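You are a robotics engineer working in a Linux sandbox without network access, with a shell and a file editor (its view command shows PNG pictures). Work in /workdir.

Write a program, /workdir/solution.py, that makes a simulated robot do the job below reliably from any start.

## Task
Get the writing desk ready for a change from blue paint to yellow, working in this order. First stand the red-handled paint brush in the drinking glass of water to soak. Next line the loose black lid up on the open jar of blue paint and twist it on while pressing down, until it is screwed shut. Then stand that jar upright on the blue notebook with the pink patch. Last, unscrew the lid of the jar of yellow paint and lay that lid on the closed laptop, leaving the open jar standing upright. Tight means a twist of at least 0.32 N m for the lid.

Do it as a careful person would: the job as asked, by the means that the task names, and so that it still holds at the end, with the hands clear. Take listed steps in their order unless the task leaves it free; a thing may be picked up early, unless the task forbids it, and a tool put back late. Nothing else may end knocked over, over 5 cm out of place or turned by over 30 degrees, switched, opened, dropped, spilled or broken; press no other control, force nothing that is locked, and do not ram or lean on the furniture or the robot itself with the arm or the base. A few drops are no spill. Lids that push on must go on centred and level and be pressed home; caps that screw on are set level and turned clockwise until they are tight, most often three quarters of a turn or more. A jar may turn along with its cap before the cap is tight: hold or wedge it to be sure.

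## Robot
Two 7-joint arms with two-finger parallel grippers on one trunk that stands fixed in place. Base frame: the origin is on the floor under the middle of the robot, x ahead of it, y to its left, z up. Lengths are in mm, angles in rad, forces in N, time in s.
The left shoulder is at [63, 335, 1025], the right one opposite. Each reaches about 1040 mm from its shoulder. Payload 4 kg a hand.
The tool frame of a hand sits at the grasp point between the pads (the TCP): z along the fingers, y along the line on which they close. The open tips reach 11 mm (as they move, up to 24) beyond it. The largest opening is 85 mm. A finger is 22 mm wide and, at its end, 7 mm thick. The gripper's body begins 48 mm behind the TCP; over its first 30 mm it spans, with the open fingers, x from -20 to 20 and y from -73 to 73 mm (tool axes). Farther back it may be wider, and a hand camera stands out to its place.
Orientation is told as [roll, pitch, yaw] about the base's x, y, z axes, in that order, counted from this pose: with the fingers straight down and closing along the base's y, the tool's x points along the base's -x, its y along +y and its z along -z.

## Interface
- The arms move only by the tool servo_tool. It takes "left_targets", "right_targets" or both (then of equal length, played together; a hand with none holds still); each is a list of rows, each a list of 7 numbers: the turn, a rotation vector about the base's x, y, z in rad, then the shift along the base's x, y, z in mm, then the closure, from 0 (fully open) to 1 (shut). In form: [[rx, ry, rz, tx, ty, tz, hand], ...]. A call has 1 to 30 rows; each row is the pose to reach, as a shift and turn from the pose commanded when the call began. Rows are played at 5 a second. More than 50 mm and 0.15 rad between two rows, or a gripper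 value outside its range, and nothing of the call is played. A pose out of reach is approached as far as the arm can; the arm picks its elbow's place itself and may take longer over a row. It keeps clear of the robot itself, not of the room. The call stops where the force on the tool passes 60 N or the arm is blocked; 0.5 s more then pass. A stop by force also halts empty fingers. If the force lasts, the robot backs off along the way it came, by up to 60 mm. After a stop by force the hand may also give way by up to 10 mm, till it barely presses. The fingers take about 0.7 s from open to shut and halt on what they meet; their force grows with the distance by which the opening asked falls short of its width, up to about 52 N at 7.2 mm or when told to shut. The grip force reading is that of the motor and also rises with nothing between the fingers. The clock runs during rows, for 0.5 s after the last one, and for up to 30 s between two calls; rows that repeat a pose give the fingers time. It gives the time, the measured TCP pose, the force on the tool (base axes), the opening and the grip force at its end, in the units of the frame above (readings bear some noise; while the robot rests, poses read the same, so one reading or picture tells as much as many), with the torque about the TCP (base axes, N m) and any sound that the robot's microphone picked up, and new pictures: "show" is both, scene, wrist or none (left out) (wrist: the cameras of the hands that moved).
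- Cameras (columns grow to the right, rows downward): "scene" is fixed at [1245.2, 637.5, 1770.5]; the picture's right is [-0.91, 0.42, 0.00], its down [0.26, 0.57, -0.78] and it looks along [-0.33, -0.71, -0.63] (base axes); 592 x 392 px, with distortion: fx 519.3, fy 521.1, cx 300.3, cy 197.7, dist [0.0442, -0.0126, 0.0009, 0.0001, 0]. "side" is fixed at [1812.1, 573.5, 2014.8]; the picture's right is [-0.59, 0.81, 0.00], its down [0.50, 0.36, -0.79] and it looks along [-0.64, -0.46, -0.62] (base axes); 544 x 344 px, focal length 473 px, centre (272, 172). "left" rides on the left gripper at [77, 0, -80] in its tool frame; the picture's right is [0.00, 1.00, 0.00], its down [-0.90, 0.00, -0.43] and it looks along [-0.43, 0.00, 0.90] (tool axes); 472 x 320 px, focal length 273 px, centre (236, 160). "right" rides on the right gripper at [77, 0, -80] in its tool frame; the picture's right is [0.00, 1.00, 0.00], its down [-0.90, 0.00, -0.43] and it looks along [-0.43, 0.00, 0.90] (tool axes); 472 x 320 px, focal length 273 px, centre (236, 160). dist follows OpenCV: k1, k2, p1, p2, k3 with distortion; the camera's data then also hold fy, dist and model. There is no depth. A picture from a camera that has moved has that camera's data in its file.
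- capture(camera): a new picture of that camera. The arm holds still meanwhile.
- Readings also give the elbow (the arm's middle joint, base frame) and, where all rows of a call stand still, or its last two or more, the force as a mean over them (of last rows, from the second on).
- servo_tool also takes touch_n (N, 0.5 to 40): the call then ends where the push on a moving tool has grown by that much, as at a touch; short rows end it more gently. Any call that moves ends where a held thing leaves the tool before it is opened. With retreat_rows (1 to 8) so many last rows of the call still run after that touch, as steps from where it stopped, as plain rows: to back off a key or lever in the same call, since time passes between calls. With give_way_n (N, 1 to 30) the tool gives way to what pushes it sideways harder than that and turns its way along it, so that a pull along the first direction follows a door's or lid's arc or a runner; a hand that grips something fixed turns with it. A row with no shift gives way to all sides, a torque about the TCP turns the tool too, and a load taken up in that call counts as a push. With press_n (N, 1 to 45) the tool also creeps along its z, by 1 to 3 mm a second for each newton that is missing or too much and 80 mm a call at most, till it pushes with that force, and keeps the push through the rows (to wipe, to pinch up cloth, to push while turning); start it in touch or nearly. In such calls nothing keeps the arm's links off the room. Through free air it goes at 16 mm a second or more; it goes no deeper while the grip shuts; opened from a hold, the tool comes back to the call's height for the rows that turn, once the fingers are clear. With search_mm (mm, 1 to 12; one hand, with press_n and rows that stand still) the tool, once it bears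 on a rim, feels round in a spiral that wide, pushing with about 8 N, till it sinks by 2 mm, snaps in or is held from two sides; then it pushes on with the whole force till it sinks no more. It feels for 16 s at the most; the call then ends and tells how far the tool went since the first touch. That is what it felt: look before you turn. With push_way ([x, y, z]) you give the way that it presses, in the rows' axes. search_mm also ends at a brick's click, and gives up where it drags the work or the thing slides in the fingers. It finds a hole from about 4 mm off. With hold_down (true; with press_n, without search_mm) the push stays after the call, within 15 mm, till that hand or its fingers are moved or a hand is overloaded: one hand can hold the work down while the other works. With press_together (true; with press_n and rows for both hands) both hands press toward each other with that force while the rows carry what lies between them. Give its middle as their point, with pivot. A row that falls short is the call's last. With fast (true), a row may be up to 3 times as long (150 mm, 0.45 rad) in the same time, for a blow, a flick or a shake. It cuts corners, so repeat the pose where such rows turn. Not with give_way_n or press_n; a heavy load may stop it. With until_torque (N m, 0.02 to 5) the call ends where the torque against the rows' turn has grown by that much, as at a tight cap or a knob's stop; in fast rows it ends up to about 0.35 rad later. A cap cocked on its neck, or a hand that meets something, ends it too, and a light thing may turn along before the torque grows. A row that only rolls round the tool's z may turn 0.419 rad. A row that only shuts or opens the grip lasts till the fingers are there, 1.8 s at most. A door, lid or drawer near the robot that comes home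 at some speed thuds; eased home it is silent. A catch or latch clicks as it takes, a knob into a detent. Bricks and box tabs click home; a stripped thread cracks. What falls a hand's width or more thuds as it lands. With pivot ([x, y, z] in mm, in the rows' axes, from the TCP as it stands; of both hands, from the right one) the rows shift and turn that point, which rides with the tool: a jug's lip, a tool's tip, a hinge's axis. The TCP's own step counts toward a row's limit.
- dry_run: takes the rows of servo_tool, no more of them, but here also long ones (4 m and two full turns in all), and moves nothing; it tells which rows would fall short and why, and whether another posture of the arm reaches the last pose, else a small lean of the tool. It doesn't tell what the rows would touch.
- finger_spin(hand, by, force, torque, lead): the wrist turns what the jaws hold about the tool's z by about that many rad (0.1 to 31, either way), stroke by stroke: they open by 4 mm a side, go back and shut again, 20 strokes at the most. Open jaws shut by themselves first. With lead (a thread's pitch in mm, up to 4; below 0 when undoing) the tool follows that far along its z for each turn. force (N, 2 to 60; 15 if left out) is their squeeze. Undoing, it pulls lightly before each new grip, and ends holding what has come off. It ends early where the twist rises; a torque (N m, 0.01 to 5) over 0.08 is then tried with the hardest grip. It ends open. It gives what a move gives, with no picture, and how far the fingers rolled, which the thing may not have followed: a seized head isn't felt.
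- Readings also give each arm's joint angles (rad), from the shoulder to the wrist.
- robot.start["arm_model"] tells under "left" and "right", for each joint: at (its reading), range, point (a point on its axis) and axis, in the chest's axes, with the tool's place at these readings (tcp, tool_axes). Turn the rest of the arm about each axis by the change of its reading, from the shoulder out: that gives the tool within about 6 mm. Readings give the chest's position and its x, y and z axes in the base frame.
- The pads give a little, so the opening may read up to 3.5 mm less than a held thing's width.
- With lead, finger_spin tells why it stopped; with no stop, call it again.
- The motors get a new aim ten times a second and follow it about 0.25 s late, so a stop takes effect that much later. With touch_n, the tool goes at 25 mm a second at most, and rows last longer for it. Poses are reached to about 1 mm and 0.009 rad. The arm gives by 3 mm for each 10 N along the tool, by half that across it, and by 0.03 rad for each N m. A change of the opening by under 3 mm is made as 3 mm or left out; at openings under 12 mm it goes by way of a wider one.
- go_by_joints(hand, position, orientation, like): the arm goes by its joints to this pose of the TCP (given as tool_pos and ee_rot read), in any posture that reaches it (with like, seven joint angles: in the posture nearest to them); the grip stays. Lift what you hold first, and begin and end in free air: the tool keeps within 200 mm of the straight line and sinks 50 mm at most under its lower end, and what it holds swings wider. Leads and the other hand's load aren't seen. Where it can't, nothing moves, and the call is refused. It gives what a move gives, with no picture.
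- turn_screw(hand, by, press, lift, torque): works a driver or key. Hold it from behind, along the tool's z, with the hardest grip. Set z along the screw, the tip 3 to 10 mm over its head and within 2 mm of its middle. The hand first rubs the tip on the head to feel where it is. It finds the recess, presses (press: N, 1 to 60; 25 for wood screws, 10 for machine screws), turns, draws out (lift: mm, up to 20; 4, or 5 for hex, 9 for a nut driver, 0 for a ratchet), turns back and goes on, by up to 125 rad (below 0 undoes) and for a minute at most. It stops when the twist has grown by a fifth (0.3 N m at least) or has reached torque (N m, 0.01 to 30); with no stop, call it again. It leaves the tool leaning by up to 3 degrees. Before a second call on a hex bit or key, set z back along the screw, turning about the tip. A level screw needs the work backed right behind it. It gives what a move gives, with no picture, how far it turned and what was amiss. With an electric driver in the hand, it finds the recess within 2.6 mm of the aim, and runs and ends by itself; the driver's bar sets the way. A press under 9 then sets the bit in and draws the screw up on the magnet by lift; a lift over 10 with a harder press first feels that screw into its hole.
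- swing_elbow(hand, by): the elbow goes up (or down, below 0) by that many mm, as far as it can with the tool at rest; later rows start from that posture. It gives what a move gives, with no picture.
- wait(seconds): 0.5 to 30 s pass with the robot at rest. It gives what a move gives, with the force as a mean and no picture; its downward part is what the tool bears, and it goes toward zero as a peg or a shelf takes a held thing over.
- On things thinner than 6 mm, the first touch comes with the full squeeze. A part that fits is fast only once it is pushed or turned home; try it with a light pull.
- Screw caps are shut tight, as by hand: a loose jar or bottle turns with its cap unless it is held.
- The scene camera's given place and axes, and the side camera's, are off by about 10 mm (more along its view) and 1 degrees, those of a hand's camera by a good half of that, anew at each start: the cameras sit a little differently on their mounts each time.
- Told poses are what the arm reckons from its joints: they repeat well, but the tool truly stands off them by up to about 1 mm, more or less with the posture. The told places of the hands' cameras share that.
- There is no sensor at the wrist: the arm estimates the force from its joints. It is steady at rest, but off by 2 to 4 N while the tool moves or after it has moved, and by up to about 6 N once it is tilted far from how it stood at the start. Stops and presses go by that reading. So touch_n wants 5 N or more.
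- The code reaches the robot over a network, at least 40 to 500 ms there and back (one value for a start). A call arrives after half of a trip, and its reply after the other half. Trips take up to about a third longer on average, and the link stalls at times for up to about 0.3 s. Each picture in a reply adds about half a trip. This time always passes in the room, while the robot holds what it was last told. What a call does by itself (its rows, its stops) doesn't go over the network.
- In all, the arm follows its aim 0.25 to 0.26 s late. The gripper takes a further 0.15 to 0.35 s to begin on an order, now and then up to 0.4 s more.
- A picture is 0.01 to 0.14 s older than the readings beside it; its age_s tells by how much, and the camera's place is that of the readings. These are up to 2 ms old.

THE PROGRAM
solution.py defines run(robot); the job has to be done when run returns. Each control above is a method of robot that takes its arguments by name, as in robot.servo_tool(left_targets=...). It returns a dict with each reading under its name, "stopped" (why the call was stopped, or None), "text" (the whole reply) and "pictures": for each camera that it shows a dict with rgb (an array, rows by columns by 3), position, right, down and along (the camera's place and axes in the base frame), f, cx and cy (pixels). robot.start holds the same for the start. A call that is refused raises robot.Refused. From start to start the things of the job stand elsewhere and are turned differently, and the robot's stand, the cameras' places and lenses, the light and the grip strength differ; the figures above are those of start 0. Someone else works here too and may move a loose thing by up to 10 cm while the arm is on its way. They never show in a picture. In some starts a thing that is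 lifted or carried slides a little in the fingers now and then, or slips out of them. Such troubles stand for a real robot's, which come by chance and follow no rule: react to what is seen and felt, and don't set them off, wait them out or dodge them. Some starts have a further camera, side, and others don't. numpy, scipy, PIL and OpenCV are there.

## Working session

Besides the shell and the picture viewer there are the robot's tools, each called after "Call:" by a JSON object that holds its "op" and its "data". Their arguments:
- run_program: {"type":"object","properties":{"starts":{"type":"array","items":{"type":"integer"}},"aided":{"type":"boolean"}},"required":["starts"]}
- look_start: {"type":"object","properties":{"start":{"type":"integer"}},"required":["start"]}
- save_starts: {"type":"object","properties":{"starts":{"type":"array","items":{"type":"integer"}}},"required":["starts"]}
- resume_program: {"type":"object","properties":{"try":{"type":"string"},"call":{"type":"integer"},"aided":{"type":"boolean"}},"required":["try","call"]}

Start 0 reads:
clock: 0.0
left_tool_pos: [543.2, -13.6, 1064.3]
left_ee_rot: [0.0, 0.0, 0.0]
left_ft_force: [0.0, 0.0, 0.0]
left_ft_torque: [0.0, 0.0, 0.0]
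left_grip_width: 85.2
left_gripper_force: 0.2
left_joint angles: [0.555, 0.738, -0.175, 0.726, 0.119, 1.684, 2.471]
left_elbow: [303.0, 186.0, 1337.1]
right_tool_pos: [414.3, -475.9, 1098.0]
right_ee_rot: [0.0, 0.0, 0.0]
right_ft_force: [0.0, 0.0, 0.0]
right_ft_torque: [0.0, 0.0, 0.0]
right_grip_width: 85.2
right_gripper_force: 0.1
right_joint angles: [0.297, 0.202, 0.867, 1.527, -0.155, 1.484, -2.566]
right_elbow: [148.0, -311.2, 1436.2]
chest position: [0.1, 0.1, 1024.8]
chest axes: [[1.0, 0.0, 0.0], [0.0, 1.0, 0.0], [0.0, 0.0, 1.0]]
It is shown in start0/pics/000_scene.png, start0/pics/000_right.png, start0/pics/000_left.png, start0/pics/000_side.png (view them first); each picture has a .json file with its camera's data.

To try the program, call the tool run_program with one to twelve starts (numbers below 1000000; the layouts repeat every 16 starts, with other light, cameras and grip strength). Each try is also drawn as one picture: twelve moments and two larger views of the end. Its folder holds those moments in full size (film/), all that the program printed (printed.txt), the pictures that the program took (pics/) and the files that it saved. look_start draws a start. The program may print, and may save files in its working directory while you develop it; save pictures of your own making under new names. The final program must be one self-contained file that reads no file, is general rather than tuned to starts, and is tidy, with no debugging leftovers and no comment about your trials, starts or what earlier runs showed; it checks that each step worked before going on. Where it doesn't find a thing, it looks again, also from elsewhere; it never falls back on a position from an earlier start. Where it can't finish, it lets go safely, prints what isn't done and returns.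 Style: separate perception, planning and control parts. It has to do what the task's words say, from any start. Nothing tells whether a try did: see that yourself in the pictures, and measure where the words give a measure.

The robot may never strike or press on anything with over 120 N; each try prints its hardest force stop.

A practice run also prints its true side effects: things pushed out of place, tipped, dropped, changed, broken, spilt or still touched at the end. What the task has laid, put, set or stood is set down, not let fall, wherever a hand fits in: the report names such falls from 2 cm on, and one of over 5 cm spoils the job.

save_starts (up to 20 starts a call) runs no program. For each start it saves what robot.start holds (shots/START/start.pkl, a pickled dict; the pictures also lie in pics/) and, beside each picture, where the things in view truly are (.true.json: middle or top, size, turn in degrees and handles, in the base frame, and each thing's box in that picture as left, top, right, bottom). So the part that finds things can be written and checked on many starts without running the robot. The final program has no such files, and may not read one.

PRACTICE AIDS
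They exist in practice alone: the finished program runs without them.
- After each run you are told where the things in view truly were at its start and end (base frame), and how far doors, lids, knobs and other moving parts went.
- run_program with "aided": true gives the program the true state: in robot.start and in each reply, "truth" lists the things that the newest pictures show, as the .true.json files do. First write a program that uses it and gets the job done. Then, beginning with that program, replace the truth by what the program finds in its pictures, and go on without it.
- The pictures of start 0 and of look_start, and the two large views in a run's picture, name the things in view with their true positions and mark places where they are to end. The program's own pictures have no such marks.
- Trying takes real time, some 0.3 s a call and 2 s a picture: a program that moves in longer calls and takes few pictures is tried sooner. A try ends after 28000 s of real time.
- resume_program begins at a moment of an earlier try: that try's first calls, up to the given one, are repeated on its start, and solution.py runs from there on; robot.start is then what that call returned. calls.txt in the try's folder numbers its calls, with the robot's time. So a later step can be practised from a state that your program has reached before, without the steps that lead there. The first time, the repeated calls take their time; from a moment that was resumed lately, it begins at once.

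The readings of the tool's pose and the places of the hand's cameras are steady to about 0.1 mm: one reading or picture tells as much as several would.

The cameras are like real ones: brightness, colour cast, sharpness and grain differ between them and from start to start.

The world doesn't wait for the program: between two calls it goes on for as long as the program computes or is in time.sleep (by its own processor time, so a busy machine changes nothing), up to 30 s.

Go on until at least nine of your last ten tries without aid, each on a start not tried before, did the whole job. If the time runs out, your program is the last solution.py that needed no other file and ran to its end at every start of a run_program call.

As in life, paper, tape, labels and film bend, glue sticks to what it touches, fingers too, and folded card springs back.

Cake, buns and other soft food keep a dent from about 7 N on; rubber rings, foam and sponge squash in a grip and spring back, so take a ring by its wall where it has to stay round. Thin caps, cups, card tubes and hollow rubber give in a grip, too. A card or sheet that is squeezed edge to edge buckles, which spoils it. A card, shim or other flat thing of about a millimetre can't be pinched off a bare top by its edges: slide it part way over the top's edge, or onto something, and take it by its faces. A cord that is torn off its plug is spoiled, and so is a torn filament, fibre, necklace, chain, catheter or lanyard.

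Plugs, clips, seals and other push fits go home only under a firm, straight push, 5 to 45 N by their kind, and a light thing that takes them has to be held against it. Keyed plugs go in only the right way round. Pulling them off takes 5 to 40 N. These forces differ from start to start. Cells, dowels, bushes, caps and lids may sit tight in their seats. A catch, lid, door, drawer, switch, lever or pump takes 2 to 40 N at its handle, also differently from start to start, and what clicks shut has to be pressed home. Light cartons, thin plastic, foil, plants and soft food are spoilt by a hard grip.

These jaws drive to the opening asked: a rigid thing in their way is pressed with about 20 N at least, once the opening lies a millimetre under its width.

```bash
cd /workdir; ls -laR . | head -60; cat start0/pics/*.json; nproc; free -g; python3 -c "import cv2, scipy, numpy; print(cv2.__version__, scipy.__version__, numpy.__version__)"; python3 --version; pip list 2>/dev/null
```

```text
.:
total 16
drwxr-xr-x  4 agent agent 4096 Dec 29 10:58 .
drwxr-xr-x 22 root  root  4096 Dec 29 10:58 ..
drwxr-xr-x  2 agent agent 4096 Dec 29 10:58 pics
drwxr-xr-x  3 agent agent 4096 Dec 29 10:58 start0

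./pics:
total 8
drwxr-xr-x 2 agent agent 4096 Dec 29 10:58 .
drwxr-xr-x 4 agent agent 4096 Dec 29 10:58 ..

./start0:
total 12
drwxr-xr-x 3 agent agent 4096 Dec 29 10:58 .
drwxr-xr-x 4 agent agent 4096 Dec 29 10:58 ..
drwxr-xr-x 2 agent agent 4096 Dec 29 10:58 pics

./start0/pics:
total 1292
drwxr-xr-x 2 agent agent   4096 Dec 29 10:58 .
drwxr-xr-x 3 agent agent   4096 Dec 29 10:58 ..
-rw-r--r-- 1 agent agent    195 Jan  1  1970 000_left.json
-rw-r--r-- 1 agent agent 276823 Jan  1  1970 000_left.png
-rw-r--r-- 1 agent agent    195 Jan  1  1970 000_right.json
-rw-r--r-- 1 agent agent 270420 Jan  1  1970 000_right.png
-rw-r--r-- 1 agent agent    274 Jan  1  1970 000_scene.json
-rw-r--r-- 1 agent agent 386153 Jan  1  1970 000_scene.png
-rw-r--r-- 1 agent agent    197 Jan  1  1970 000_side.json
-rw-r--r-- 1 agent agent 352752 Jan  1  1970 000_side.png
{"position": [466.1, -13.5, 1143.1], "right": [0.0003, 1.0, -0.0001], "down": [0.9025, -0.0002, 0.4307], "along": [0.4307, -0.0002, -0.9025], "f": 273.0, "cx": 236.0, "cy": 160.0, "age_s": 0.029}{"position": [336.9, -476.9, 1177.0], "right": [-0.0004, 1.0, 0.0011], "down": [0.9032, -0.0002, 0.4292], "along": [0.4292, 0.0011, -0.9032], "f": 273.0, "cx": 236.0, "cy": 160.0, "age_s": 0.031}{"position": [1245.2, 637.5, 1770.5], "right": [-0.9084, 0.418, 0.0], "down": [0.2621, 0.5695, -0.7791], "along": [-0.3257, -0.7078, -0.6269], "f": 519.3, "cx": 300.3, "cy": 197.7, "fy": 521.1, "dist": [0.0442, -0.0126, 0.0009, 0.0001, 0], "model": "radial", "age_s": 0.017}{"position": [1812.1, 573.5, 2014.8], "right": [-0.5901, 0.8073, 0.0], "down": [0.4982, 0.3642, -0.7869], "along": [-0.6353, -0.4644, -0.6171], "f": 472.6, "cx": 272.0, "cy": 172.0, "age_s": 0.028}2
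               total        used        free      shared  buff/cache   available
Mem:               3           0           3           0           0           3
Swap:              0           0           0
4.12.0 1.16.1 2.3.5
Python 3.13.15
```

View /workdir/start0/pics/000_scene.png

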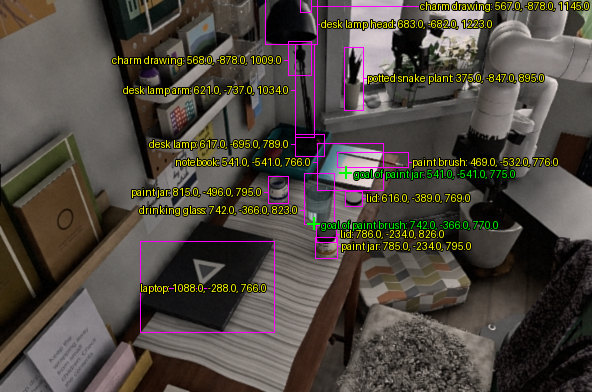

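View /workdir/start0/pics/000_right.png

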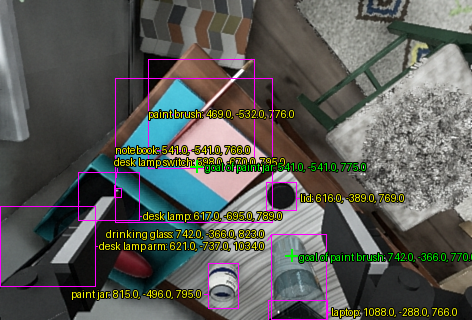

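View /workdir/start0/pics/000_left.png

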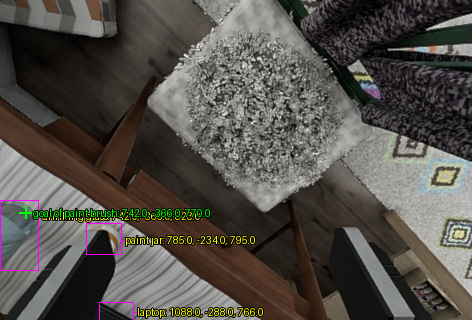

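View /workdir/start0/pics/000_side.png

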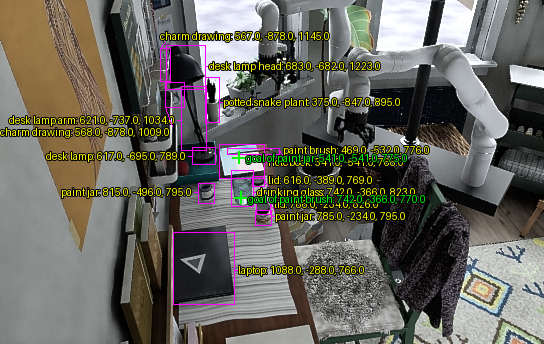

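Call:
{"op": "save_starts", "data": {"starts": [0,1,2,3,4,5,6,7,8,9,10,11,12,13,14,15]}}

```text
shots/0: start.pkl, pics/000_scene.true.json, pics/000_right.true.json, pics/000_left.true.json, pics/000_side.true.json
shots/1: start.pkl, pics/000_scene.true.json, pics/000_right.true.json, pics/000_left.true.json, pics/000_side.true.json
shots/2: start.pkl, pics/000_scene.true.json, pics/000_right.true.json, pics/000_left.true.json, pics/000_side.true.json
shots/3: start.pkl, pics/000_scene.true.json, pics/000_right.true.json, pics/000_left.true.json, pics/000_side.true.json
shots/4: start.pkl, pics/000_scene.true.json, pics/000_right.true.json, pics/000_left.true.json, pics/000_side.true.json
shots/5: start.pkl, pics/000_scene.true.json, pics/000_right.true.json, pics/000_left.true.json, pics/000_side.true.json
shots/6: start.pkl, pics/000_scene.true.json, pics/000_right.true.json, pics/000_left.true.json, pics/000_side.true.json
shots/7: start.pkl, pics/000_scene.true.json, pics/000_right.true.json, pics/000_left.true.json, pics/000_side.true.json
shots/8: start.pkl, pics/000_scene.true.json, pics/000_right.true.json, pics/000_left.true.json, pics/000_side.true.json
shots/9: start.pkl, pics/000_scene.true.json, pics/000_right.true.json, pics/000_left.true.json, pics/000_side.true.json
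shots/10: start.pkl, pics/000_scene.true.json, pics/000_right.true.json, pics/000_left.true.json, pics/000_side.true.json
shots/11: start.pkl, pics/000_scene.true.json, pics/000_right.true.json, pics/000_left.true.json, pics/000_side.true.json
shots/12: start.pkl, pics/000_scene.true.json, pics/000_right.true.json, pics/000_left.true.json, pics/000_side.true.json
shots/13: start.pkl, pics/000_scene.true.json, pics/000_right.true.json, pics/000_left.true.json, pics/000_side.true.json
shots/14: start.pkl, pics/000_scene.true.json, pics/000_right.true.json, pics/000_left.true.json, pics/000_side.true.json
shots/15: start.pkl, pics/000_scene.true.json, pics/000_right.true.json, pics/000_left.true.json, pics/000_side.true.json
```

```bash
cd /workdir; ls -la shots/0 shots/0/pics; cat shots/0/pics/000_scene.true.json; echo; cat shots/0/pics/000_right.true.json; python3 -c "
import pickle
d=pickle.load(open('shots/0/start.pkl','rb'))
for k,v in d.items():
    if k=='pictures':
        for c,p in v.items():
            print(c,{a:(b.shape if hasattr(b,'shape') and a=='rgb' else b) for a,b in p.items()})
    else: print(k, repr(v))
"
```

```text
shots/0:
total 2132
drwxr-xr-x  3 agent agent    4096 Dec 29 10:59 .
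drwxr-xr-x 18 agent agent    4096 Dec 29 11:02 ..
drwxr-xr-x  2 agent agent    4096 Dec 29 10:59 pics
-rw-r--r--  1 agent agent 2168954 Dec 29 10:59 start.pkl

shots/0/pics:
total 1224
drwxr-xr-x 2 agent agent   4096 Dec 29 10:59 .
drwxr-xr-x 3 agent agent   4096 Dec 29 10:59 ..
-rw-r--r-- 1 agent agent    195 Jan  1  1970 000_left.json
-rw-r--r-- 1 agent agent 257497 Jan  1  1970 000_left.png
-rw-r--r-- 1 agent agent   2561 Jan  1  1970 000_left.true.json
-rw-r--r-- 1 agent agent    195 Jan  1  1970 000_right.json
-rw-r--r-- 1 agent agent 255395 Jan  1  1970 000_right.png
-rw-r--r-- 1 agent agent   2734 Jan  1  1970 000_right.true.json
-rw-r--r-- 1 agent agent    274 Jan  1  1970 000_scene.json
-rw-r--r-- 1 agent agent 364606 Jan  1  1970 000_scene.png
-rw-r--r-- 1 agent agent   2877 Jan  1  1970 000_scene.true.json
-rw-r--r-- 1 agent agent    197 Jan  1  1970 000_side.json
-rw-r--r-- 1 agent agent 327658 Jan  1  1970 000_side.png
-rw-r--r-- 1 agent agent   2878 Jan  1  1970 000_side.true.json
{"time_s": 0.0, "things": [{"name": "paint brush", "centre": [469.0, -532.0, 776.0], "size": [9.0, 8.0, 240.0], "yaw": -135.0, "tilt": 90, "foot_top_z": [772.0, 780.0], "box": [337, 152, 408, 167]}, {"name": "water glass", "top": [742.0, -366.0, 770.0], "size": [46.0, 46.0], "yaw": 94.0}, {"name": "paint jar", "centre": [815.0, -496.0, 795.0], "size": [60.0, 60.0, 68.0], "yaw": -139.0, "tilt": 0, "foot_top_z": [761.0, 829.0], "box": [268, 176, 288, 203]}, {"name": "notebook", "centre": [541.0, -541.0, 766.0], "size": [170.0, 200.0, 12.0], "yaw": 138.0, "tilt": 0, "foot_top_z": [760.0, 772.0], "box": [317, 143, 383, 190]}, {"name": "paint jar", "centre": [785.0, -234.0, 795.0], "size": [60.0, 60.0, 68.0], "yaw": 135.0, "tilt": 1, "foot_top_z": [761.0, 830.0], "box": [315, 237, 337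, 258]}, {"name": "laptop", "centre": [1088.0, -288.0, 766.0], "size": [310.0, 220.0, 10.0], "yaw": 46.0, "tilt": 0, "foot_top_z": [761.0, 772.0], "box": [140, 241, 274, 332]}, {"name": "desk lamp arm", "centre": [621.0, -737.0, 1034.0], "handles": [[635.0, -745.0, 1169.0]], "moves": "turns", "axis": [0.0, 0.0, 1.0], "pivot": [617.0, -695.0, 814.0], "now": -0.3, "shut_open": [-10.0, 80.0], "box": [295, 44, 314, 137]}, {"name": "desk lamp head", "centre": [683.0, -682.0, 1223.0], "handles": [[669.0, -720.0, 1276.0]], "moves": "turns", "axis": [-0.7, 0.71, 0.0], "pivot": [651.0, -733.0, 1264.0], "now": 0.0, "shut_open": [-50.0, 10.0], "box": [265, -1, 317, 44]}, {"name": "lid", "centre": [616.0, -389.0, 769.0], "size": [51.0, 51.0, 14.0], "yaw": 134.0, "tilt": 0, "foot_top_z": [762.0, 776.0], "box": [345, 191, 362, 206]}, {"name": "lid", "centre": [786.0, -234.0, 826.0], "size": [51.0, 51.0, 14.0], "yaw": 135.0, "tilt": 1, "foot_top_z": [818.0, 833.0], "box": [316, 225, 336, 242]}, {"name": "desk lamp switch", "centre": [598.0, -670.0, 795.0], "handles": [[601.0, -666.0, 805.0]], "moves": "turns", "axis": [0.71, -0.71, 0.0], "pivot": [595.0, -673.0, 786.0], "now": -0.0, "shut_open": [0.0, 50.0]}, {"name": "potted snake plant", "centre": [375.0, -847.0, 895.0], "size": [62.0, 61.0, 220.0], "yaw": 135.0, "tilt": 0, "foot_top_z": [785.0, 1005.0], "box": [344, 47, 363, 110]}, {"name": "charm drawing", "centre": [567.0, -878.0, 1145.0], "size": [78.0, 130.0, 1.0], "yaw": 171.0, "tilt": 90, "foot_top_z": [1080.0, 1210.0], "box": [300, -1, 311, 12]}, {"name": "desk lamp", "centre": [617.0, -695.0, 789.0], "size": [100.0, 100.0, 50.0], "yaw": 135.0, "tilt": 0, "foot_top_z": [764.0, 815.0], "box": [295, 134, 324, 156]}, {"name": "charm drawing", "centre": [568.0, -878.0, 1009.0], "size":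 [78.0, 130.0, 1.0], "yaw": 171.0, "tilt": 90, "foot_top_z": [944.0, 1074.0], "box": [288, 41, 311, 75]}, {"name": "drinking glass", "centre": [742.0, -366.0, 823.0], "size": [84.0, 82.0, 125.0], "yaw": 94.0, "tilt": 0, "foot_top_z": [761.0, 886.0], "box": [304, 173, 334, 224]}]}
{"time_s": 0.0, "things": [{"name": "paint brush", "centre": [469.0, -532.0, 776.0], "size": [9.0, 8.0, 240.0], "yaw": -135.0, "tilt": 90, "foot_top_z": [772.0, 780.0], "box": [148, 59, 254, 168]}, {"name": "water glass", "top": [742.0, -366.0, 770.0], "size": [46.0, 46.0], "yaw": 94.0}, {"name": "paint jar", "centre": [815.0, -496.0, 795.0], "size": [60.0, 60.0, 68.0], "yaw": -139.0, "tilt": 0, "foot_top_z": [761.0, 829.0], "box": [208, 263, 238, 308]}, {"name": "notebook", "centre": [541.0, -541.0, 766.0], "size": [170.0, 200.0, 12.0], "yaw": 138.0, "tilt": 0, "foot_top_z": [760.0, 772.0], "box": [115, 78, 272, 222]}, {"name": "paint jar", "centre": [785.0, -234.0, 795.0], "size": [60.0, 60.0, 68.0], "yaw": 135.0, "tilt": 1, "foot_top_z": [761.0, 830.0]}, {"name": "laptop", "centre": [1088.0, -288.0, 766.0], "size": [310.0, 220.0, 10.0], "yaw": 46.0, "tilt": 0, "foot_top_z": [761.0, 772.0], "box": [268, 300, 327, 320]}, {"name": "desk lamp arm", "centre": [621.0, -737.0, 1034.0], "handles": [[635.0, -745.0, 1169.0]], "moves": "turns", "axis": [0.0, 0.0, 1.0], "pivot": [617.0, -695.0, 814.0], "now": -0.3, "shut_open": [-10.0, 80.0], "box": [0, 206, 95, 286]}, {"name": "desk lamp head", "centre": [683.0, -682.0, 1223.0], "handles": [[669.0, -720.0, 1276.0]], "moves": "turns", "axis": [-0.7, 0.71, 0.0], "pivot": [651.0, -733.0, 1264.0], "now": 0.0, "shut_open": [-50.0, 10.0]}, {"name": "lid", "centre": [616.0, -389.0, 769.0], "size": [51.0, 51.0, 14.0], "yaw": 134.0, "tilt": 0, "foot_top_z": [762.0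, 776.0], "box": [266, 182, 296, 210]}, {"name": "lid", "centre": [786.0, -234.0, 826.0], "size": [51.0, 51.0, 14.0], "yaw": 135.0, "tilt": 1, "foot_top_z": [818.0, 833.0]}, {"name": "desk lamp switch", "centre": [598.0, -670.0, 795.0], "handles": [[601.0, -666.0, 805.0]], "moves": "turns", "axis": [0.71, -0.71, 0.0], "pivot": [595.0, -673.0, 786.0], "now": -0.0, "shut_open": [0.0, 50.0], "box": [114, 188, 121, 197]}, {"name": "potted snake plant", "centre": [375.0, -847.0, 895.0], "size": [62.0, 61.0, 220.0], "yaw": 135.0, "tilt": 0, "foot_top_z": [785.0, 1005.0]}, {"name": "charm drawing", "centre": [567.0, -878.0, 1145.0], "size": [78.0, 130.0, 1.0], "yaw": 171.0, "tilt": 90, "foot_top_z": [1080.0, 1210.0]}, {"name": "desk lamp", "centre": [617.0, -695.0, 789.0], "size": [100.0, 100.0, 50.0], "yaw": 135.0, "tilt": 0, "foot_top_z": [764.0, 815.0], "box": [78, 172, 139, 220]}, {"name": "charm drawing", "centre": [568.0, -878.0, 1009.0], "size": [78.0, 130.0, 1.0], "yaw": 171.0, "tilt": 90, "foot_top_z": [944.0, 1074.0]}, {"name": "drinking glass", "centre": [742.0, -366.0, 823.0], "size": [84.0, 82.0, 125.0], "yaw": 94.0, "tilt": 0, "foot_top_z": [761.0, 886.0], "box": [271, 234, 326, 319]}]}stopped None
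text 'clock: 0.0\nleft_tool_pos: [543.2, -13.6, 1064.3]\nleft_ee_rot: [0.0, 0.0, 0.0]\nleft_ft_force: [0.0, 0.0, 0.0]\nleft_ft_torque: [0.0, 0.0, 0.0]\nleft_grip_width: 85.2\nleft_gripper_force: 0.2\nleft_joint angles: [0.555, 0.738, -0.175, 0.726, 0.119, 1.684, 2.471]\nleft_elbow: [303.0, 186.0, 1337.1]\nright_tool_pos: [414.3, -475.9, 1098.0]\nright_ee_rot: [0.0, 0.0, 0.0]\nright_ft_force: [0.0, 0.0, 0.0]\nright_ft_torque: [0.0, 0.0, 0.0]\nright_grip_width: 85.2\nright_gripper_force: 0.1\nright_joint angles: [0.297, 0.202, 0.867, 1.527, -0.155, 1.484, -2.566]\nright_elbow: [148.0, -311.2, 1436.2]\nchest position: [0.1, 0.1, 1024.8]\nchest axes: [[1.0, 0.0, 0.0], [0.0, 1.0, 0.0], [0.0, 0.0, 1.0]]'
clock 0.0
left_tool_pos [543.2, -13.6, 1064.3]
left_ee_rot [0.0, 0.0, 0.0]
left_ft_force [0.0, 0.0, 0.0]
left_ft_torque [0.0, 0.0, 0.0]
left_grip_width 85.2
left_gripper_force 0.2
left_joint angles [0.555, 0.738, -0.175, 0.726, 0.119, 1.684, 2.471]
left_elbow [303.0, 186.0, 1337.1]
right_tool_pos [414.3, -475.9, 1098.0]
right_ee_rot [0.0, 0.0, 0.0]
right_ft_force [0.0, 0.0, 0.0]
right_ft_torque [0.0, 0.0, 0.0]
right_grip_width 85.2
right_gripper_force 0.1
right_joint angles [0.297, 0.202, 0.867, 1.527, -0.155, 1.484, -2.566]
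right_elbow [148.0, -311.2, 1436.2]
chest position [0.1, 0.1, 1024.8]
chest axes [[1.0, 0.0, 0.0], [0.0, 1.0, 0.0], [0.0, 0.0, 1.0]]
scene {'position': array([1245.2,  637.5, 1770.5]), 'right': array([-0.9084,  0.418 ,  0.    ]), 'down': array([ 0.2621,  0.5695, -0.7791]), 'along': array([-0.3257, -0.7078, -0.6269]), 'f': 519.3, 'cx': 300.3, 'cy': 197.7, 'fy': 521.1, 'dist': array([ 0.0442, -0.0126,  0.0009,  0.0001,  0.    ]), 'model': 'radial', 'age_s': 0.017, 'rgb': (392, 592, 3)}
right {'position': array([ 336.9, -476.9, 1177. ]), 'right': array([-4.0e-04,  1.0e+00,  1.1e-03]), 'down': array([ 9.032e-01, -2.000e-04,  4.292e-01]), 'along': array([ 0.4292,  0.0011, -0.9032]), 'f': 273.0, 'cx': 236.0, 'cy': 160.0, 'age_s': 0.031, 'rgb': (320, 472, 3)}
left {'position': array([ 466.1,  -13.5, 1143.1]), 'right': array([ 3.e-04,  1.e+00, -1.e-04]), 'down': array([ 9.025e-01, -2.000e-04,  4.307e-01]), 'along': array([ 4.307e-01, -2.000e-04, -9.025e-01]), 'f': 273.0, 'cx': 236.0, 'cy': 160.0, 'age_s': 0.029, 'rgb': (320, 472, 3)}
side {'position': array([1812.1,  573.5, 2014.8]), 'right': array([-0.5901,  0.8073,  0.    ]), 'down': array([ 0.4982,  0.3642, -0.7869]), 'along': array([-0.6353, -0.4644, -0.6171]), 'f': 472.6, 'cx': 272.0, 'cy': 172.0, 'age_s': 0.028, 'rgb': (344, 544, 3)}
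arm_model {'left': {'at': [0.55449, 0.7374, -0.17523, 0.72623, 0.11833, 1.68389, 2.47051], 'range': [[-3.05433, 3.05433], [-2.19911, 2.19911], [-3.05433, 3.05433], [0.03491, 2.53073], [-3.05433, 3.05433], [-2.04204, 2.04204], [-3.05433, 3.05433]], 'point': [[60.0, 330.0, -128.4], [62.8, 334.6, 0.0], [186.4, 265.5, 155.7], [302.7, 186.1, 312.2], [460.8, 52.4, 336.7], [543.1, -13.2, 348.7], [543.2, -13.4, 181.3]], 'axis': [[0.0, 0.0, -1.0], [0.5265, 0.8502, 0.0], [0.5716, -0.354, 0.7402], [0.6282, 0.7692, -0.1172], [0.7779, -0.618, 0.1138], [0.622, 0.783, 0.0002], [0.0008, -0.0005, -1.0]], 'slides': [False, False, False, False, False, False, False], 'tcp': [543.3, -13.5, 39.2], 'tool_axes': [[-1.0, 0.0002, -0.0008], [0.0002, 1.0, -0.0005], [0.0008, -0.0005, -1.0]]}, 'right': {'at': [0.29618, 0.20316, 0.8683, 1.52664, -0.15533, 1.48405, -2.56598], 'range': [[-3.05433, 3.05433], [-2.19911, 2.19911], [-3.05433, 3.05433], [0.03491, 2.53073], [-3.05433, 3.05433], [-2.04204, 2.04204], [-3.05433, 3.05433]], 'point': [[60.0, -330.0, -128.4], [61.6, -335.1, 0.0], [104.0, -328.9, 206.1], [148.0, -311.1, 411.1], [325.5, -418.8, 392.0], [414.2, -476.1, 382.8], [414.2, -475.9, 215.4]], 'axis': [[0.0, 0.0, 1.0], [-0.2918, 0.9565, 0.0], [-0.193, -0.0589, -0.9794], [0.5264, 0.8362, -0.154], [-0.8358, 0.5422, 0.087], [0.5442, 0.8389, 0.0001], [0.0002, -0.0002, 1.0]], 'slides': [False, False, False, False, False, False, False], 'tcp': [414.2, -475.9, 73.3], 'tool_axes': [[-1.0, -0.0001, 0.0002], [-0.0001, 1.0, 0.0002], [-0.0002, 0.0002, -1.0]]}}
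```

```bash
cd /workdir; mkdir -p dev view; cat > dev/common.py <<'E'
import pickle, json, glob, os, numpy as np, cv2
def load(s): return pickle.load(open(f'/workdir/shots/{s}/start.pkl','rb'))
def truth(s):
    out=[]
    for f in sorted(glob.glob(f'/workdir/shots/{s}/pics/*.true.json')):
        for t in json.load(open(f))['things']:
            k=(t['name'],tuple(t.get('centre',t.get('top'))))
            if k not in [o[0] for o in out]: out.append((k,t))
    return [o[1] for o in out]
def sheet(ims,cols,path,scale=1):
    h=max(i.shape[0] for i in ims); w=max(i.shape[1] for i in ims)
    rows=(len(ims)+cols-1)//cols
    S=np.zeros((rows*h,cols*w,3),np.uint8)
    for k,i in enumerate(ims):
        if i.ndim==2: i=np.dstack([i]*3)
        S[k//cols*h:k//cols*h+i.shape[0],k%cols*w:k%cols*w+i.shape[1]]=i
    if scale!=1: S=cv2.resize(S,None,fx=scale,fy=scale,interpolation=cv2.INTER_CUBIC)
    cv2.imwrite(path,S[...,::-1])
E
cat > dev/ov.py <<'E'
from common import *
for s in range(16):
    d=load(s)
    print('---',s,list(d['pictures']), d['left_tool_pos'],d['left_ee_rot'],d['right_tool_pos'],d['right_ee_rot'],d['chest position'], d['pictures']['scene']['position'], d['pictures']['scene']['rgb'].shape,d['pictures']['left']['rgb'].shape,d['pictures']['left']['f'])
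    for t in sorted(truth(s),key=lambda t:t['name']):
        if t['name'] in('paint brush','paint jar','lid','laptop','notebook','drinking glass','desk lamp','desk lamp head'):
            print('  ',t['name'],t.get('centre'),t.get('size'),t.get('yaw'),t.get('tilt'),t.get('foot_top_z'))
for c in ['scene','left','right','side']:
    ims=[load(s)['pictures'][c]['rgb'] for s in range(16) if c in load(s)['pictures']]
    sheet(ims[:9],3,f'/workdir/view/{c}_a.png'); 
    if len(ims)>9: sheet(ims[9:],3,f'/workdir/view/{c}_b.png')
E
cd dev; python3 ov.py
```

```text
--- 0 ['scene', 'right', 'left', 'side'] [543.2, -13.6, 1064.3] [0.0, 0.0, 0.0] [414.3, -475.9, 1098.0] [0.0, 0.0, 0.0] [0.1, 0.1, 1024.8] [1245.2  637.5 1770.5] (392, 592, 3) (320, 472, 3) 273.0
   desk lamp [617.0, -695.0, 789.0] [100.0, 100.0, 50.0] 135.0 0 [764.0, 815.0]
   desk lamp head [683.0, -682.0, 1223.0] None None None None
   drinking glass [742.0, -366.0, 823.0] [84.0, 82.0, 125.0] 94.0 0 [761.0, 886.0]
   laptop [1088.0, -288.0, 766.0] [310.0, 220.0, 10.0] 46.0 0 [761.0, 772.0]
   lid [616.0, -389.0, 769.0] [51.0, 51.0, 14.0] 134.0 0 [762.0, 776.0]
   lid [786.0, -234.0, 826.0] [51.0, 51.0, 14.0] 135.0 1 [818.0, 833.0]
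   notebook [541.0, -541.0, 766.0] [170.0, 200.0, 12.0] 138.0 0 [760.0, 772.0]
   paint brush [469.0, -532.0, 776.0] [9.0, 8.0, 240.0] -135.0 90 [772.0, 780.0]
   paint jar [815.0, -496.0, 795.0] [60.0, 60.0, 68.0] -139.0 0 [761.0, 829.0]
   paint jar [785.0, -234.0, 795.0] [60.0, 60.0, 68.0] 135.0 1 [761.0, 830.0]
--- 1 ['scene', 'right', 'left', 'side'] [374.8, -34.2, 1009.8] [0.0, 0.0, 0.0] [430.7, -455.9, 1063.4] [0.0, -0.002, 0.0] [0.0, -0.1, 1024.9] [ 873.4  464.9 1681.5] (392, 592, 3) (320, 472, 3) 273.0
   desk lamp [617.0, -695.0, 789.0] [100.0, 100.0, 50.0] 135.0 0 [764.0, 815.0]
   desk lamp head [683.0, -682.0, 1223.0] None None None None
   laptop [1021.0, -124.0, 766.0] [310.0, 220.0, 10.0] -55.0 0 [761.0, 772.0]
   lid [616.0, -390.0, 769.0] [51.0, 51.0, 14.0] 133.0 0 [762.0, 776.0]
   notebook [541.0, -541.0, 766.0] [170.0, 200.0, 12.0] 138.0 0 [760.0, 772.0]
   paint brush [469.0, -532.0, 776.0] [9.0, 8.0, 240.0] -135.0 90 [772.0, 780.0]
   paint jar [872.0, -442.0, 795.0] [60.0, 60.0, 68.0] 55.0 0 [761.0, 829.0]
   paint jar [786.0, -234.0, 795.0] [60.0, 60.0, 68.0] 135.0 1 [761.0, 830.0]
--- 2 ['scene', 'right', 'left', 'side'] [375.9, -9.8, 1027.6] [0.0, 0.0, 0.0] [407.6, -476.7, 1095.4] [-0.002, 0.0, 0.0] [0.0, -0.0, 1024.8] [ 873.1  446.1 1758.8] (392, 592, 3) (320, 472, 3) 273.0
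   desk lamp [617.0, -695.0, 789.0] [100.0, 100.0, 50.0] 135.0 0 [764.0, 815.0]
   desk lamp head [683.0, -682.0, 1223.0] None None None None
   laptop [1040.0, -145.0, 766.0] [310.0, 220.0, 10.0] -162.0 0 [761.0, 772.0]
   lid [617.0, -388.0, 769.0] [51.0, 51.0, 14.0] 133.0 0 [762.0, 776.0]
   notebook [541.0, -541.0, 766.0] [170.0, 200.0, 12.0] 138.0 0 [760.0, 772.0]
   paint brush [469.0, -532.0, 776.0] [9.0, 8.0, 240.0] -135.0 90 [772.0, 780.0]
   paint jar [740.0, -310.0, 795.0] [60.0, 60.0, 68.0] -47.0 1 [761.0, 829.0]
   paint jar [785.0, -234.0, 795.0] [60.0, 60.0, 68.0] 135.0 1 [761.0, 830.0]
--- 3 ['scene', 'right', 'left', 'side'] [376.7, -8.3, 1035.3] [0.0, 0.0, 0.0] [460.0, -570.4, 1035.0] [0.0, 0.0, -0.002] [0.0, -0.1, 1024.8] [ 947.1  471.5 1677.9] (392, 592, 3) (320, 472, 3) 273.0
   desk lamp [582.0, -660.0, 789.0] [100.0, 100.0, 50.0] 135.0 0 [764.0, 815.0]
   desk lamp head [648.0, -646.0, 1223.0] None None None None
   laptop [1048.0, -127.0, 766.0] [310.0, 220.0, 10.0] -52.0 0 [761.0, 771.0]
   lid [581.0, -354.0, 769.0] [51.0, 51.0, 14.0] 134.0 2 [761.0, 777.0]
   notebook [506.0, -506.0, 766.0] [170.0, 200.0, 12.0] 138.0 0 [760.0, 772.0]
   paint brush [433.0, -497.0, 776.0] [9.0, 8.0, 240.0] -135.0 90 [772.0, 780.0]
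   paint jar [675.0, -250.0, 795.0] [60.0, 60.0, 68.0] 116.0 1 [761.0, 830.0]
   paint jar [750.0, -199.0, 795.0] [60.0, 60.0, 68.0] 135.0 1 [761.0, 830.0]
--- 4 ['scene', 'right', 'left', 'side'] [453.4, -76.5, 1066.1] [0.0, 0.0, 0.0] [476.3, -509.9, 1037.8] [0.0, 0.0, -0.003] [0.1, 0.0, 1024.8] [ 736.7  594.7 1569.8] (392, 592, 3) (320, 472, 3) 273.0
   desk lamp [653.0, -660.0, 789.0] [100.0, 100.0, 50.0] 135.0 0 [764.0, 815.0]
   desk lamp head [719.0, -646.0, 1223.0] None None None None
   laptop [1078.0, -109.0, 766.0] [310.0, 220.0, 10.0] -19.0 0 [761.0, 771.0]
   lid [651.0, -354.0, 769.0] [51.0, 51.0, 14.0] 135.0 0 [762.0, 776.0]
   notebook [576.0, -506.0, 766.0] [170.0, 200.0, 12.0] 138.0 0 [760.0, 772.0]
   paint brush [504.0, -497.0, 776.0] [9.0, 8.0, 240.0] -135.0 90 [772.0, 780.0]
   paint jar [897.0, -424.0, 795.0] [60.0, 60.0, 68.0] 128.0 0 [761.0, 829.0]
   paint jar [821.0, -198.0, 795.0] [60.0, 60.0, 68.0] 135.0 1 [761.0, 830.0]
--- 5 ['scene', 'right', 'left', 'side'] [374.5, -29.6, 1099.3] [0.0, 0.0, -0.002] [481.8, -518.3, 1051.3] [0.0, 0.0, 0.0] [0.1, 0.0, 1024.6] [1059.7  104.7 1718.4] (392, 592, 3) (320, 472, 3) 273.0
   desk lamp [547.0, -625.0, 789.0] [100.0, 100.0, 50.0] 135.0 0 [764.0, 815.0]
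   desk lamp head [613.0, -611.0, 1223.0] None None None None
   laptop [916.0, -237.0, 766.0] [310.0, 220.0, 10.0] -136.0 0 [761.0, 772.0]
   notebook [470.0, -470.0, 766.0] [170.0, 200.0, 12.0] 138.0 0 [760.0, 772.0]
   paint brush [398.0, -462.0, 776.0] [9.0, 8.0, 240.0] -135.0 90 [772.0, 780.0]
   paint jar [639.0, -337.0, 795.0] [60.0, 60.0, 68.0] -148.0 0 [761.0, 829.0]
   paint jar [715.0, -163.0, 795.0] [60.0, 60.0, 68.0] 135.0 1 [761.0, 830.0]
--- 6 ['scene', 'right', 'left', 'side'] [374.6, -36.5, 1059.3] [0.0, 0.0, 0.0] [364.6, -523.7, 1090.7] [0.0, 0.0, 0.0] [-0.0, 0.0, 1024.7] [ 868.1  557.8 1595.4] (392, 592, 3) (320, 472, 3) 273.0
   desk lamp head [683.0, -682.0, 1223.0] None None None None
   laptop [1006.0, -129.0, 766.0] [310.0, 220.0, 10.0] 52.0 0 [761.0, 772.0]
   lid [616.0, -389.0, 769.0] [51.0, 51.0, 14.0] 134.0 0 [762.0, 776.0]
   notebook [541.0, -541.0, 766.0] [170.0, 200.0, 12.0] 138.0 0 [760.0, 772.0]
   paint brush [469.0, -532.0, 776.0] [9.0, 8.0, 240.0] -135.0 90 [772.0, 780.0]
   paint jar [729.0, -351.0, 795.0] [60.0, 60.0, 68.0] 154.0 0 [761.0, 829.0]
   paint jar [785.0, -234.0, 795.0] [60.0, 60.0, 68.0] 135.0 1 [761.0, 830.0]
--- 7 ['scene', 'right', 'left', 'side'] [540.6, -55.8, 1072.4] [0.0, 0.0, 0.0] [439.2, -549.7, 1065.4] [0.0, 0.0, 0.0] [-0.2, 0.1, 1024.8] [ 981.6  385.  1522.3] (392, 592, 3) (320, 472, 3) 273.0
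   desk lamp [617.0, -695.0, 789.0] [100.0, 100.0, 50.0] 135.0 0 [764.0, 815.0]
   desk lamp head [683.0, -682.0, 1223.0] None None None None
   drinking glass [717.0, -435.0, 823.0] [84.0, 82.0, 125.0] -21.0 0 [761.0, 886.0]
   laptop [996.0, -317.0, 766.0] [310.0, 220.0, 10.0] 53.0 0 [761.0, 772.0]
   lid [615.0, -389.0, 769.0] [51.0, 51.0, 14.0] 135.0 0 [762.0, 776.0]
   lid [786.0, -234.0, 826.0] [51.0, 51.0, 14.0] 135.0 1 [818.0, 833.0]
   notebook [541.0, -541.0, 766.0] [170.0, 200.0, 12.0] 138.0 0 [760.0, 772.0]
   paint brush [469.0, -532.0, 776.0] [9.0, 8.0, 240.0] -135.0 90 [772.0, 780.0]
   paint jar [653.0, -311.0, 795.0] [60.0, 60.0, 68.0] -152.0 1 [761.0, 830.0]
   paint jar [785.0, -234.0, 795.0] [60.0, 60.0, 68.0] 135.0 1 [761.0, 830.0]
--- 8 ['scene', 'right', 'left', 'side'] [375.4, -21.1, 1041.8] [-0.002, 0.0, 0.0] [516.7, -539.5, 1032.2] [-0.002, -0.002, -0.002] [0.2, -0.2, 1024.9] [1284.8  228.1 1605.7] (392, 592, 3) (320, 472, 3) 273.0
   desk lamp [617.0, -695.0, 789.0] [100.0, 100.0, 50.0] 135.0 0 [764.0, 815.0]
   desk lamp head [683.0, -682.0, 1223.0] None None None None
   drinking glass [742.0, -434.0, 823.0] [84.0, 82.0, 125.0] 134.0 0 [761.0, 886.0]
   laptop [1014.0, -208.0, 766.0] [310.0, 220.0, 10.0] 146.0 0 [761.0, 771.0]
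   lid [616.0, -389.0, 769.0] [51.0, 51.0, 14.0] 134.0 0 [762.0, 776.0]
   notebook [541.0, -541.0, 766.0] [170.0, 200.0, 12.0] 138.0 0 [760.0, 772.0]
   paint brush [469.0, -532.0, 776.0] [9.0, 8.0, 240.0] -135.0 90 [772.0, 780.0]
   paint jar [771.0, -332.0, 795.0] [60.0, 60.0, 68.0] 120.0 0 [761.0, 829.0]
   paint jar [785.0, -234.0, 795.0] [60.0, 60.0, 68.0] 135.0 1 [761.0, 830.0]
--- 9 ['scene', 'right', 'left', 'side'] [455.4, -63.3, 1113.3] [0.0, -0.002, -0.002] [395.8, -486.4, 1110.4] [0.0, 0.0, 0.0] [0.1, -0.1, 1024.7] [1446.4  299.2 1969.4] (392, 592, 3) (320, 472, 3) 273.0
   desk lamp head [719.0, -646.0, 1223.0] None None None None
   laptop [1052.0, -98.0, 766.0] [310.0, 220.0, 10.0] -53.0 0 [761.0, 772.0]
   lid [651.0, -354.0, 769.0] [51.0, 51.0, 14.0] 135.0 0 [762.0, 776.0]
   notebook [576.0, -506.0, 766.0] [170.0, 200.0, 12.0] 138.0 0 [760.0, 772.0]
   paint brush [504.0, -497.0, 776.0] [9.0, 8.0, 240.0] -135.0 90 [772.0, 780.0]
   paint jar [875.0, -419.0, 795.0] [60.0, 60.0, 68.0] 171.0 0 [761.0, 829.0]
   paint jar [821.0, -198.0, 795.0] [60.0, 60.0, 68.0] 135.0 1 [761.0, 830.0]
--- 10 ['scene', 'right', 'left', 'side'] [373.4, -46.4, 1097.4] [0.0, -0.002, 0.0] [386.5, -493.9, 1114.0] [0.0, 0.0, 0.0] [-0.1, 0.1, 1024.8] [1063.2  424.1 1714.7] (392, 592, 3) (320, 472, 3) 273.0
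   desk lamp head [683.0, -682.0, 1223.0] None None None None
   laptop [1119.0, -180.0, 766.0] [310.0, 220.0, 10.0] -60.0 0 [761.0, 772.0]
   lid [616.0, -389.0, 768.0] [51.0, 51.0, 14.0] 134.0 3 [760.0, 777.0]
   notebook [541.0, -541.0, 766.0] [170.0, 200.0, 12.0] 138.0 0 [760.0, 772.0]
   paint brush [469.0, -532.0, 776.0] [9.0, 8.0, 240.0] -135.0 90 [772.0, 780.0]
   paint jar [740.0, -367.0, 795.0] [60.0, 60.0, 68.0] -153.0 0 [761.0, 829.0]
   paint jar [786.0, -234.0, 795.0] [60.0, 60.0, 68.0] 135.0 1 [761.0, 830.0]
--- 11 ['scene', 'right', 'left', 'side'] [375.5, -26.5, 1048.6] [0.0, 0.0, 0.0] [440.3, -593.0, 1056.0] [-0.002, 0.0, -0.002] [-0.0, 0.0, 1024.9] [1355.3  329.  1492.6] (392, 592, 3) (320, 472, 3) 273.0
   desk lamp [617.0, -695.0, 789.0] [100.0, 100.0, 50.0] 135.0 0 [764.0, 815.0]
   desk lamp head [683.0, -682.0, 1223.0] None None None None
   laptop [1012.0, -129.0, 766.0] [310.0, 220.0, 10.0] 150.0 0 [761.0, 772.0]
   lid [616.0, -389.0, 769.0] [51.0, 51.0, 14.0] 134.0 0 [762.0, 776.0]
   notebook [541.0, -541.0, 766.0] [170.0, 200.0, 12.0] 138.0 0 [760.0, 772.0]
   paint brush [469.0, -532.0, 776.0] [9.0, 8.0, 240.0] -135.0 90 [772.0, 780.0]
   paint jar [809.0, -474.0, 795.0] [60.0, 60.0, 68.0] -35.0 0 [761.0, 829.0]
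   paint jar [785.0, -234.0, 795.0] [60.0, 60.0, 68.0] 135.0 1 [761.0, 830.0]
--- 12 ['scene', 'right', 'left', 'side'] [375.8, -9.9, 1096.6] [-0.002, -0.002, 0.0] [471.5, -586.4, 1035.4] [0.0, -0.002, 0.0] [0.0, -0.0, 1024.8] [1355.5  126.7 1687.1] (392, 592, 3) (320, 472, 3) 273.0
   desk lamp [617.0, -695.0, 789.0] [100.0, 100.0, 50.0] 135.0 0 [764.0, 815.0]
   desk lamp head [683.0, -682.0, 1223.0] None None None None
   laptop [1077.0, -141.0, 766.0] [310.0, 220.0, 10.0] 47.0 0 [761.0, 772.0]
   lid [616.0, -389.0, 769.0] [51.0, 51.0, 14.0] 134.0 0 [762.0, 776.0]
   notebook [541.0, -541.0, 766.0] [170.0, 200.0, 12.0] 138.0 0 [760.0, 772.0]
   paint brush [469.0, -532.0, 776.0] [9.0, 8.0, 240.0] -135.0 90 [772.0, 780.0]
   paint jar [712.0, -301.0, 795.0] [60.0, 60.0, 68.0] -48.0 1 [761.0, 830.0]
   paint jar [785.0, -234.0, 795.0] [60.0, 60.0, 68.0] 135.0 1 [761.0, 830.0]
--- 13 ['scene', 'right', 'left', 'side'] [375.8, -23.0, 1040.3] [-0.002, -0.002, 0.002] [486.5, -573.9, 1025.1] [0.0, 0.0, 0.0] [-0.1, -0.0, 1025.0] [1620.   408.3 1712. ] (392, 592, 3) (320, 472, 3) 273.0
   desk lamp [653.0, -660.0, 789.0] [100.0, 100.0, 50.0] 135.0 0 [764.0, 815.0]
   desk lamp head [719.0, -646.0, 1223.0] None None None None
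   laptop [1040.0, -141.0, 766.0] [310.0, 220.0, 10.0] 136.0 0 [761.0, 772.0]
   lid [651.0, -354.0, 769.0] [51.0, 51.0, 14.0] 135.0 0 [762.0, 776.0]
   notebook [576.0, -506.0, 766.0] [170.0, 200.0, 12.0] 138.0 0 [760.0, 772.0]
   paint brush [504.0, -497.0, 776.0] [9.0, 8.0, 240.0] -135.0 90 [772.0, 780.0]
   paint jar [868.0, -256.0, 795.0] [60.0, 60.0, 68.0] -49.0 0 [761.0, 829.0]
   paint jar [821.0, -198.0, 795.0] [60.0, 60.0, 68.0] 135.0 1 [761.0, 830.0]
--- 14 ['scene', 'right', 'left', 'side'] [373.5, -49.4, 1015.5] [0.0, 0.0, 0.0] [492.3, -568.9, 1017.5] [0.0, 0.0, 0.0] [0.1, -0.1, 1025.0] [ 744.3  450.2 1698.5] (392, 592, 3) (320, 472, 3) 273.0
   desk lamp [582.0, -660.0, 789.0] [100.0, 100.0, 50.0] 135.0 0 [764.0, 815.0]
   desk lamp head [648.0, -646.0, 1223.0] None None None None
   laptop [1032.0, -171.0, 766.0] [310.0, 220.0, 10.0] -57.0 0 [761.0, 772.0]
   notebook [506.0, -506.0, 766.0] [170.0, 200.0, 12.0] 138.0 0 [760.0, 772.0]
   paint brush [433.0, -497.0, 776.0] [9.0, 8.0, 240.0] -135.0 90 [772.0, 780.0]
   paint jar [862.0, -319.0, 795.0] [60.0, 60.0, 68.0] 171.0 0 [761.0, 829.0]
   paint jar [750.0, -198.0, 795.0] [60.0, 60.0, 68.0] 135.0 1 [761.0, 830.0]
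--- 15 ['scene', 'right', 'left', 'side'] [375.9, -26.3, 1103.2] [-0.002, 0.0, 0.002] [468.7, -548.9, 1014.8] [0.0, 0.0, 0.0] [0.0, -0.0, 1024.7] [ 906.   352.1 1725.5] (392, 592, 3) (320, 472, 3) 273.0
   desk lamp [653.0, -660.0, 789.0] [100.0, 100.0, 50.0] 135.0 0 [764.0, 815.0]
   desk lamp head [719.0, -646.0, 1223.0] None None None None
   laptop [1061.0, -293.0, 766.0] [310.0, 220.0, 10.0] -135.0 0 [761.0, 772.0]
   lid [651.0, -353.0, 769.0] [51.0, 51.0, 14.0] 135.0 0 [762.0, 776.0]
   notebook [576.0, -506.0, 766.0] [170.0, 200.0, 12.0] 138.0 0 [760.0, 772.0]
   paint brush [504.0, -497.0, 776.0] [9.0, 8.0, 240.0] -135.0 90 [772.0, 780.0]
   paint jar [752.0, -317.0, 795.0] [60.0, 60.0, 68.0] -34.0 0 [761.0, 829.0]
   paint jar [821.0, -198.0, 795.0] [60.0, 60.0, 68.0] 135.0 1 [761.0, 830.0]
```

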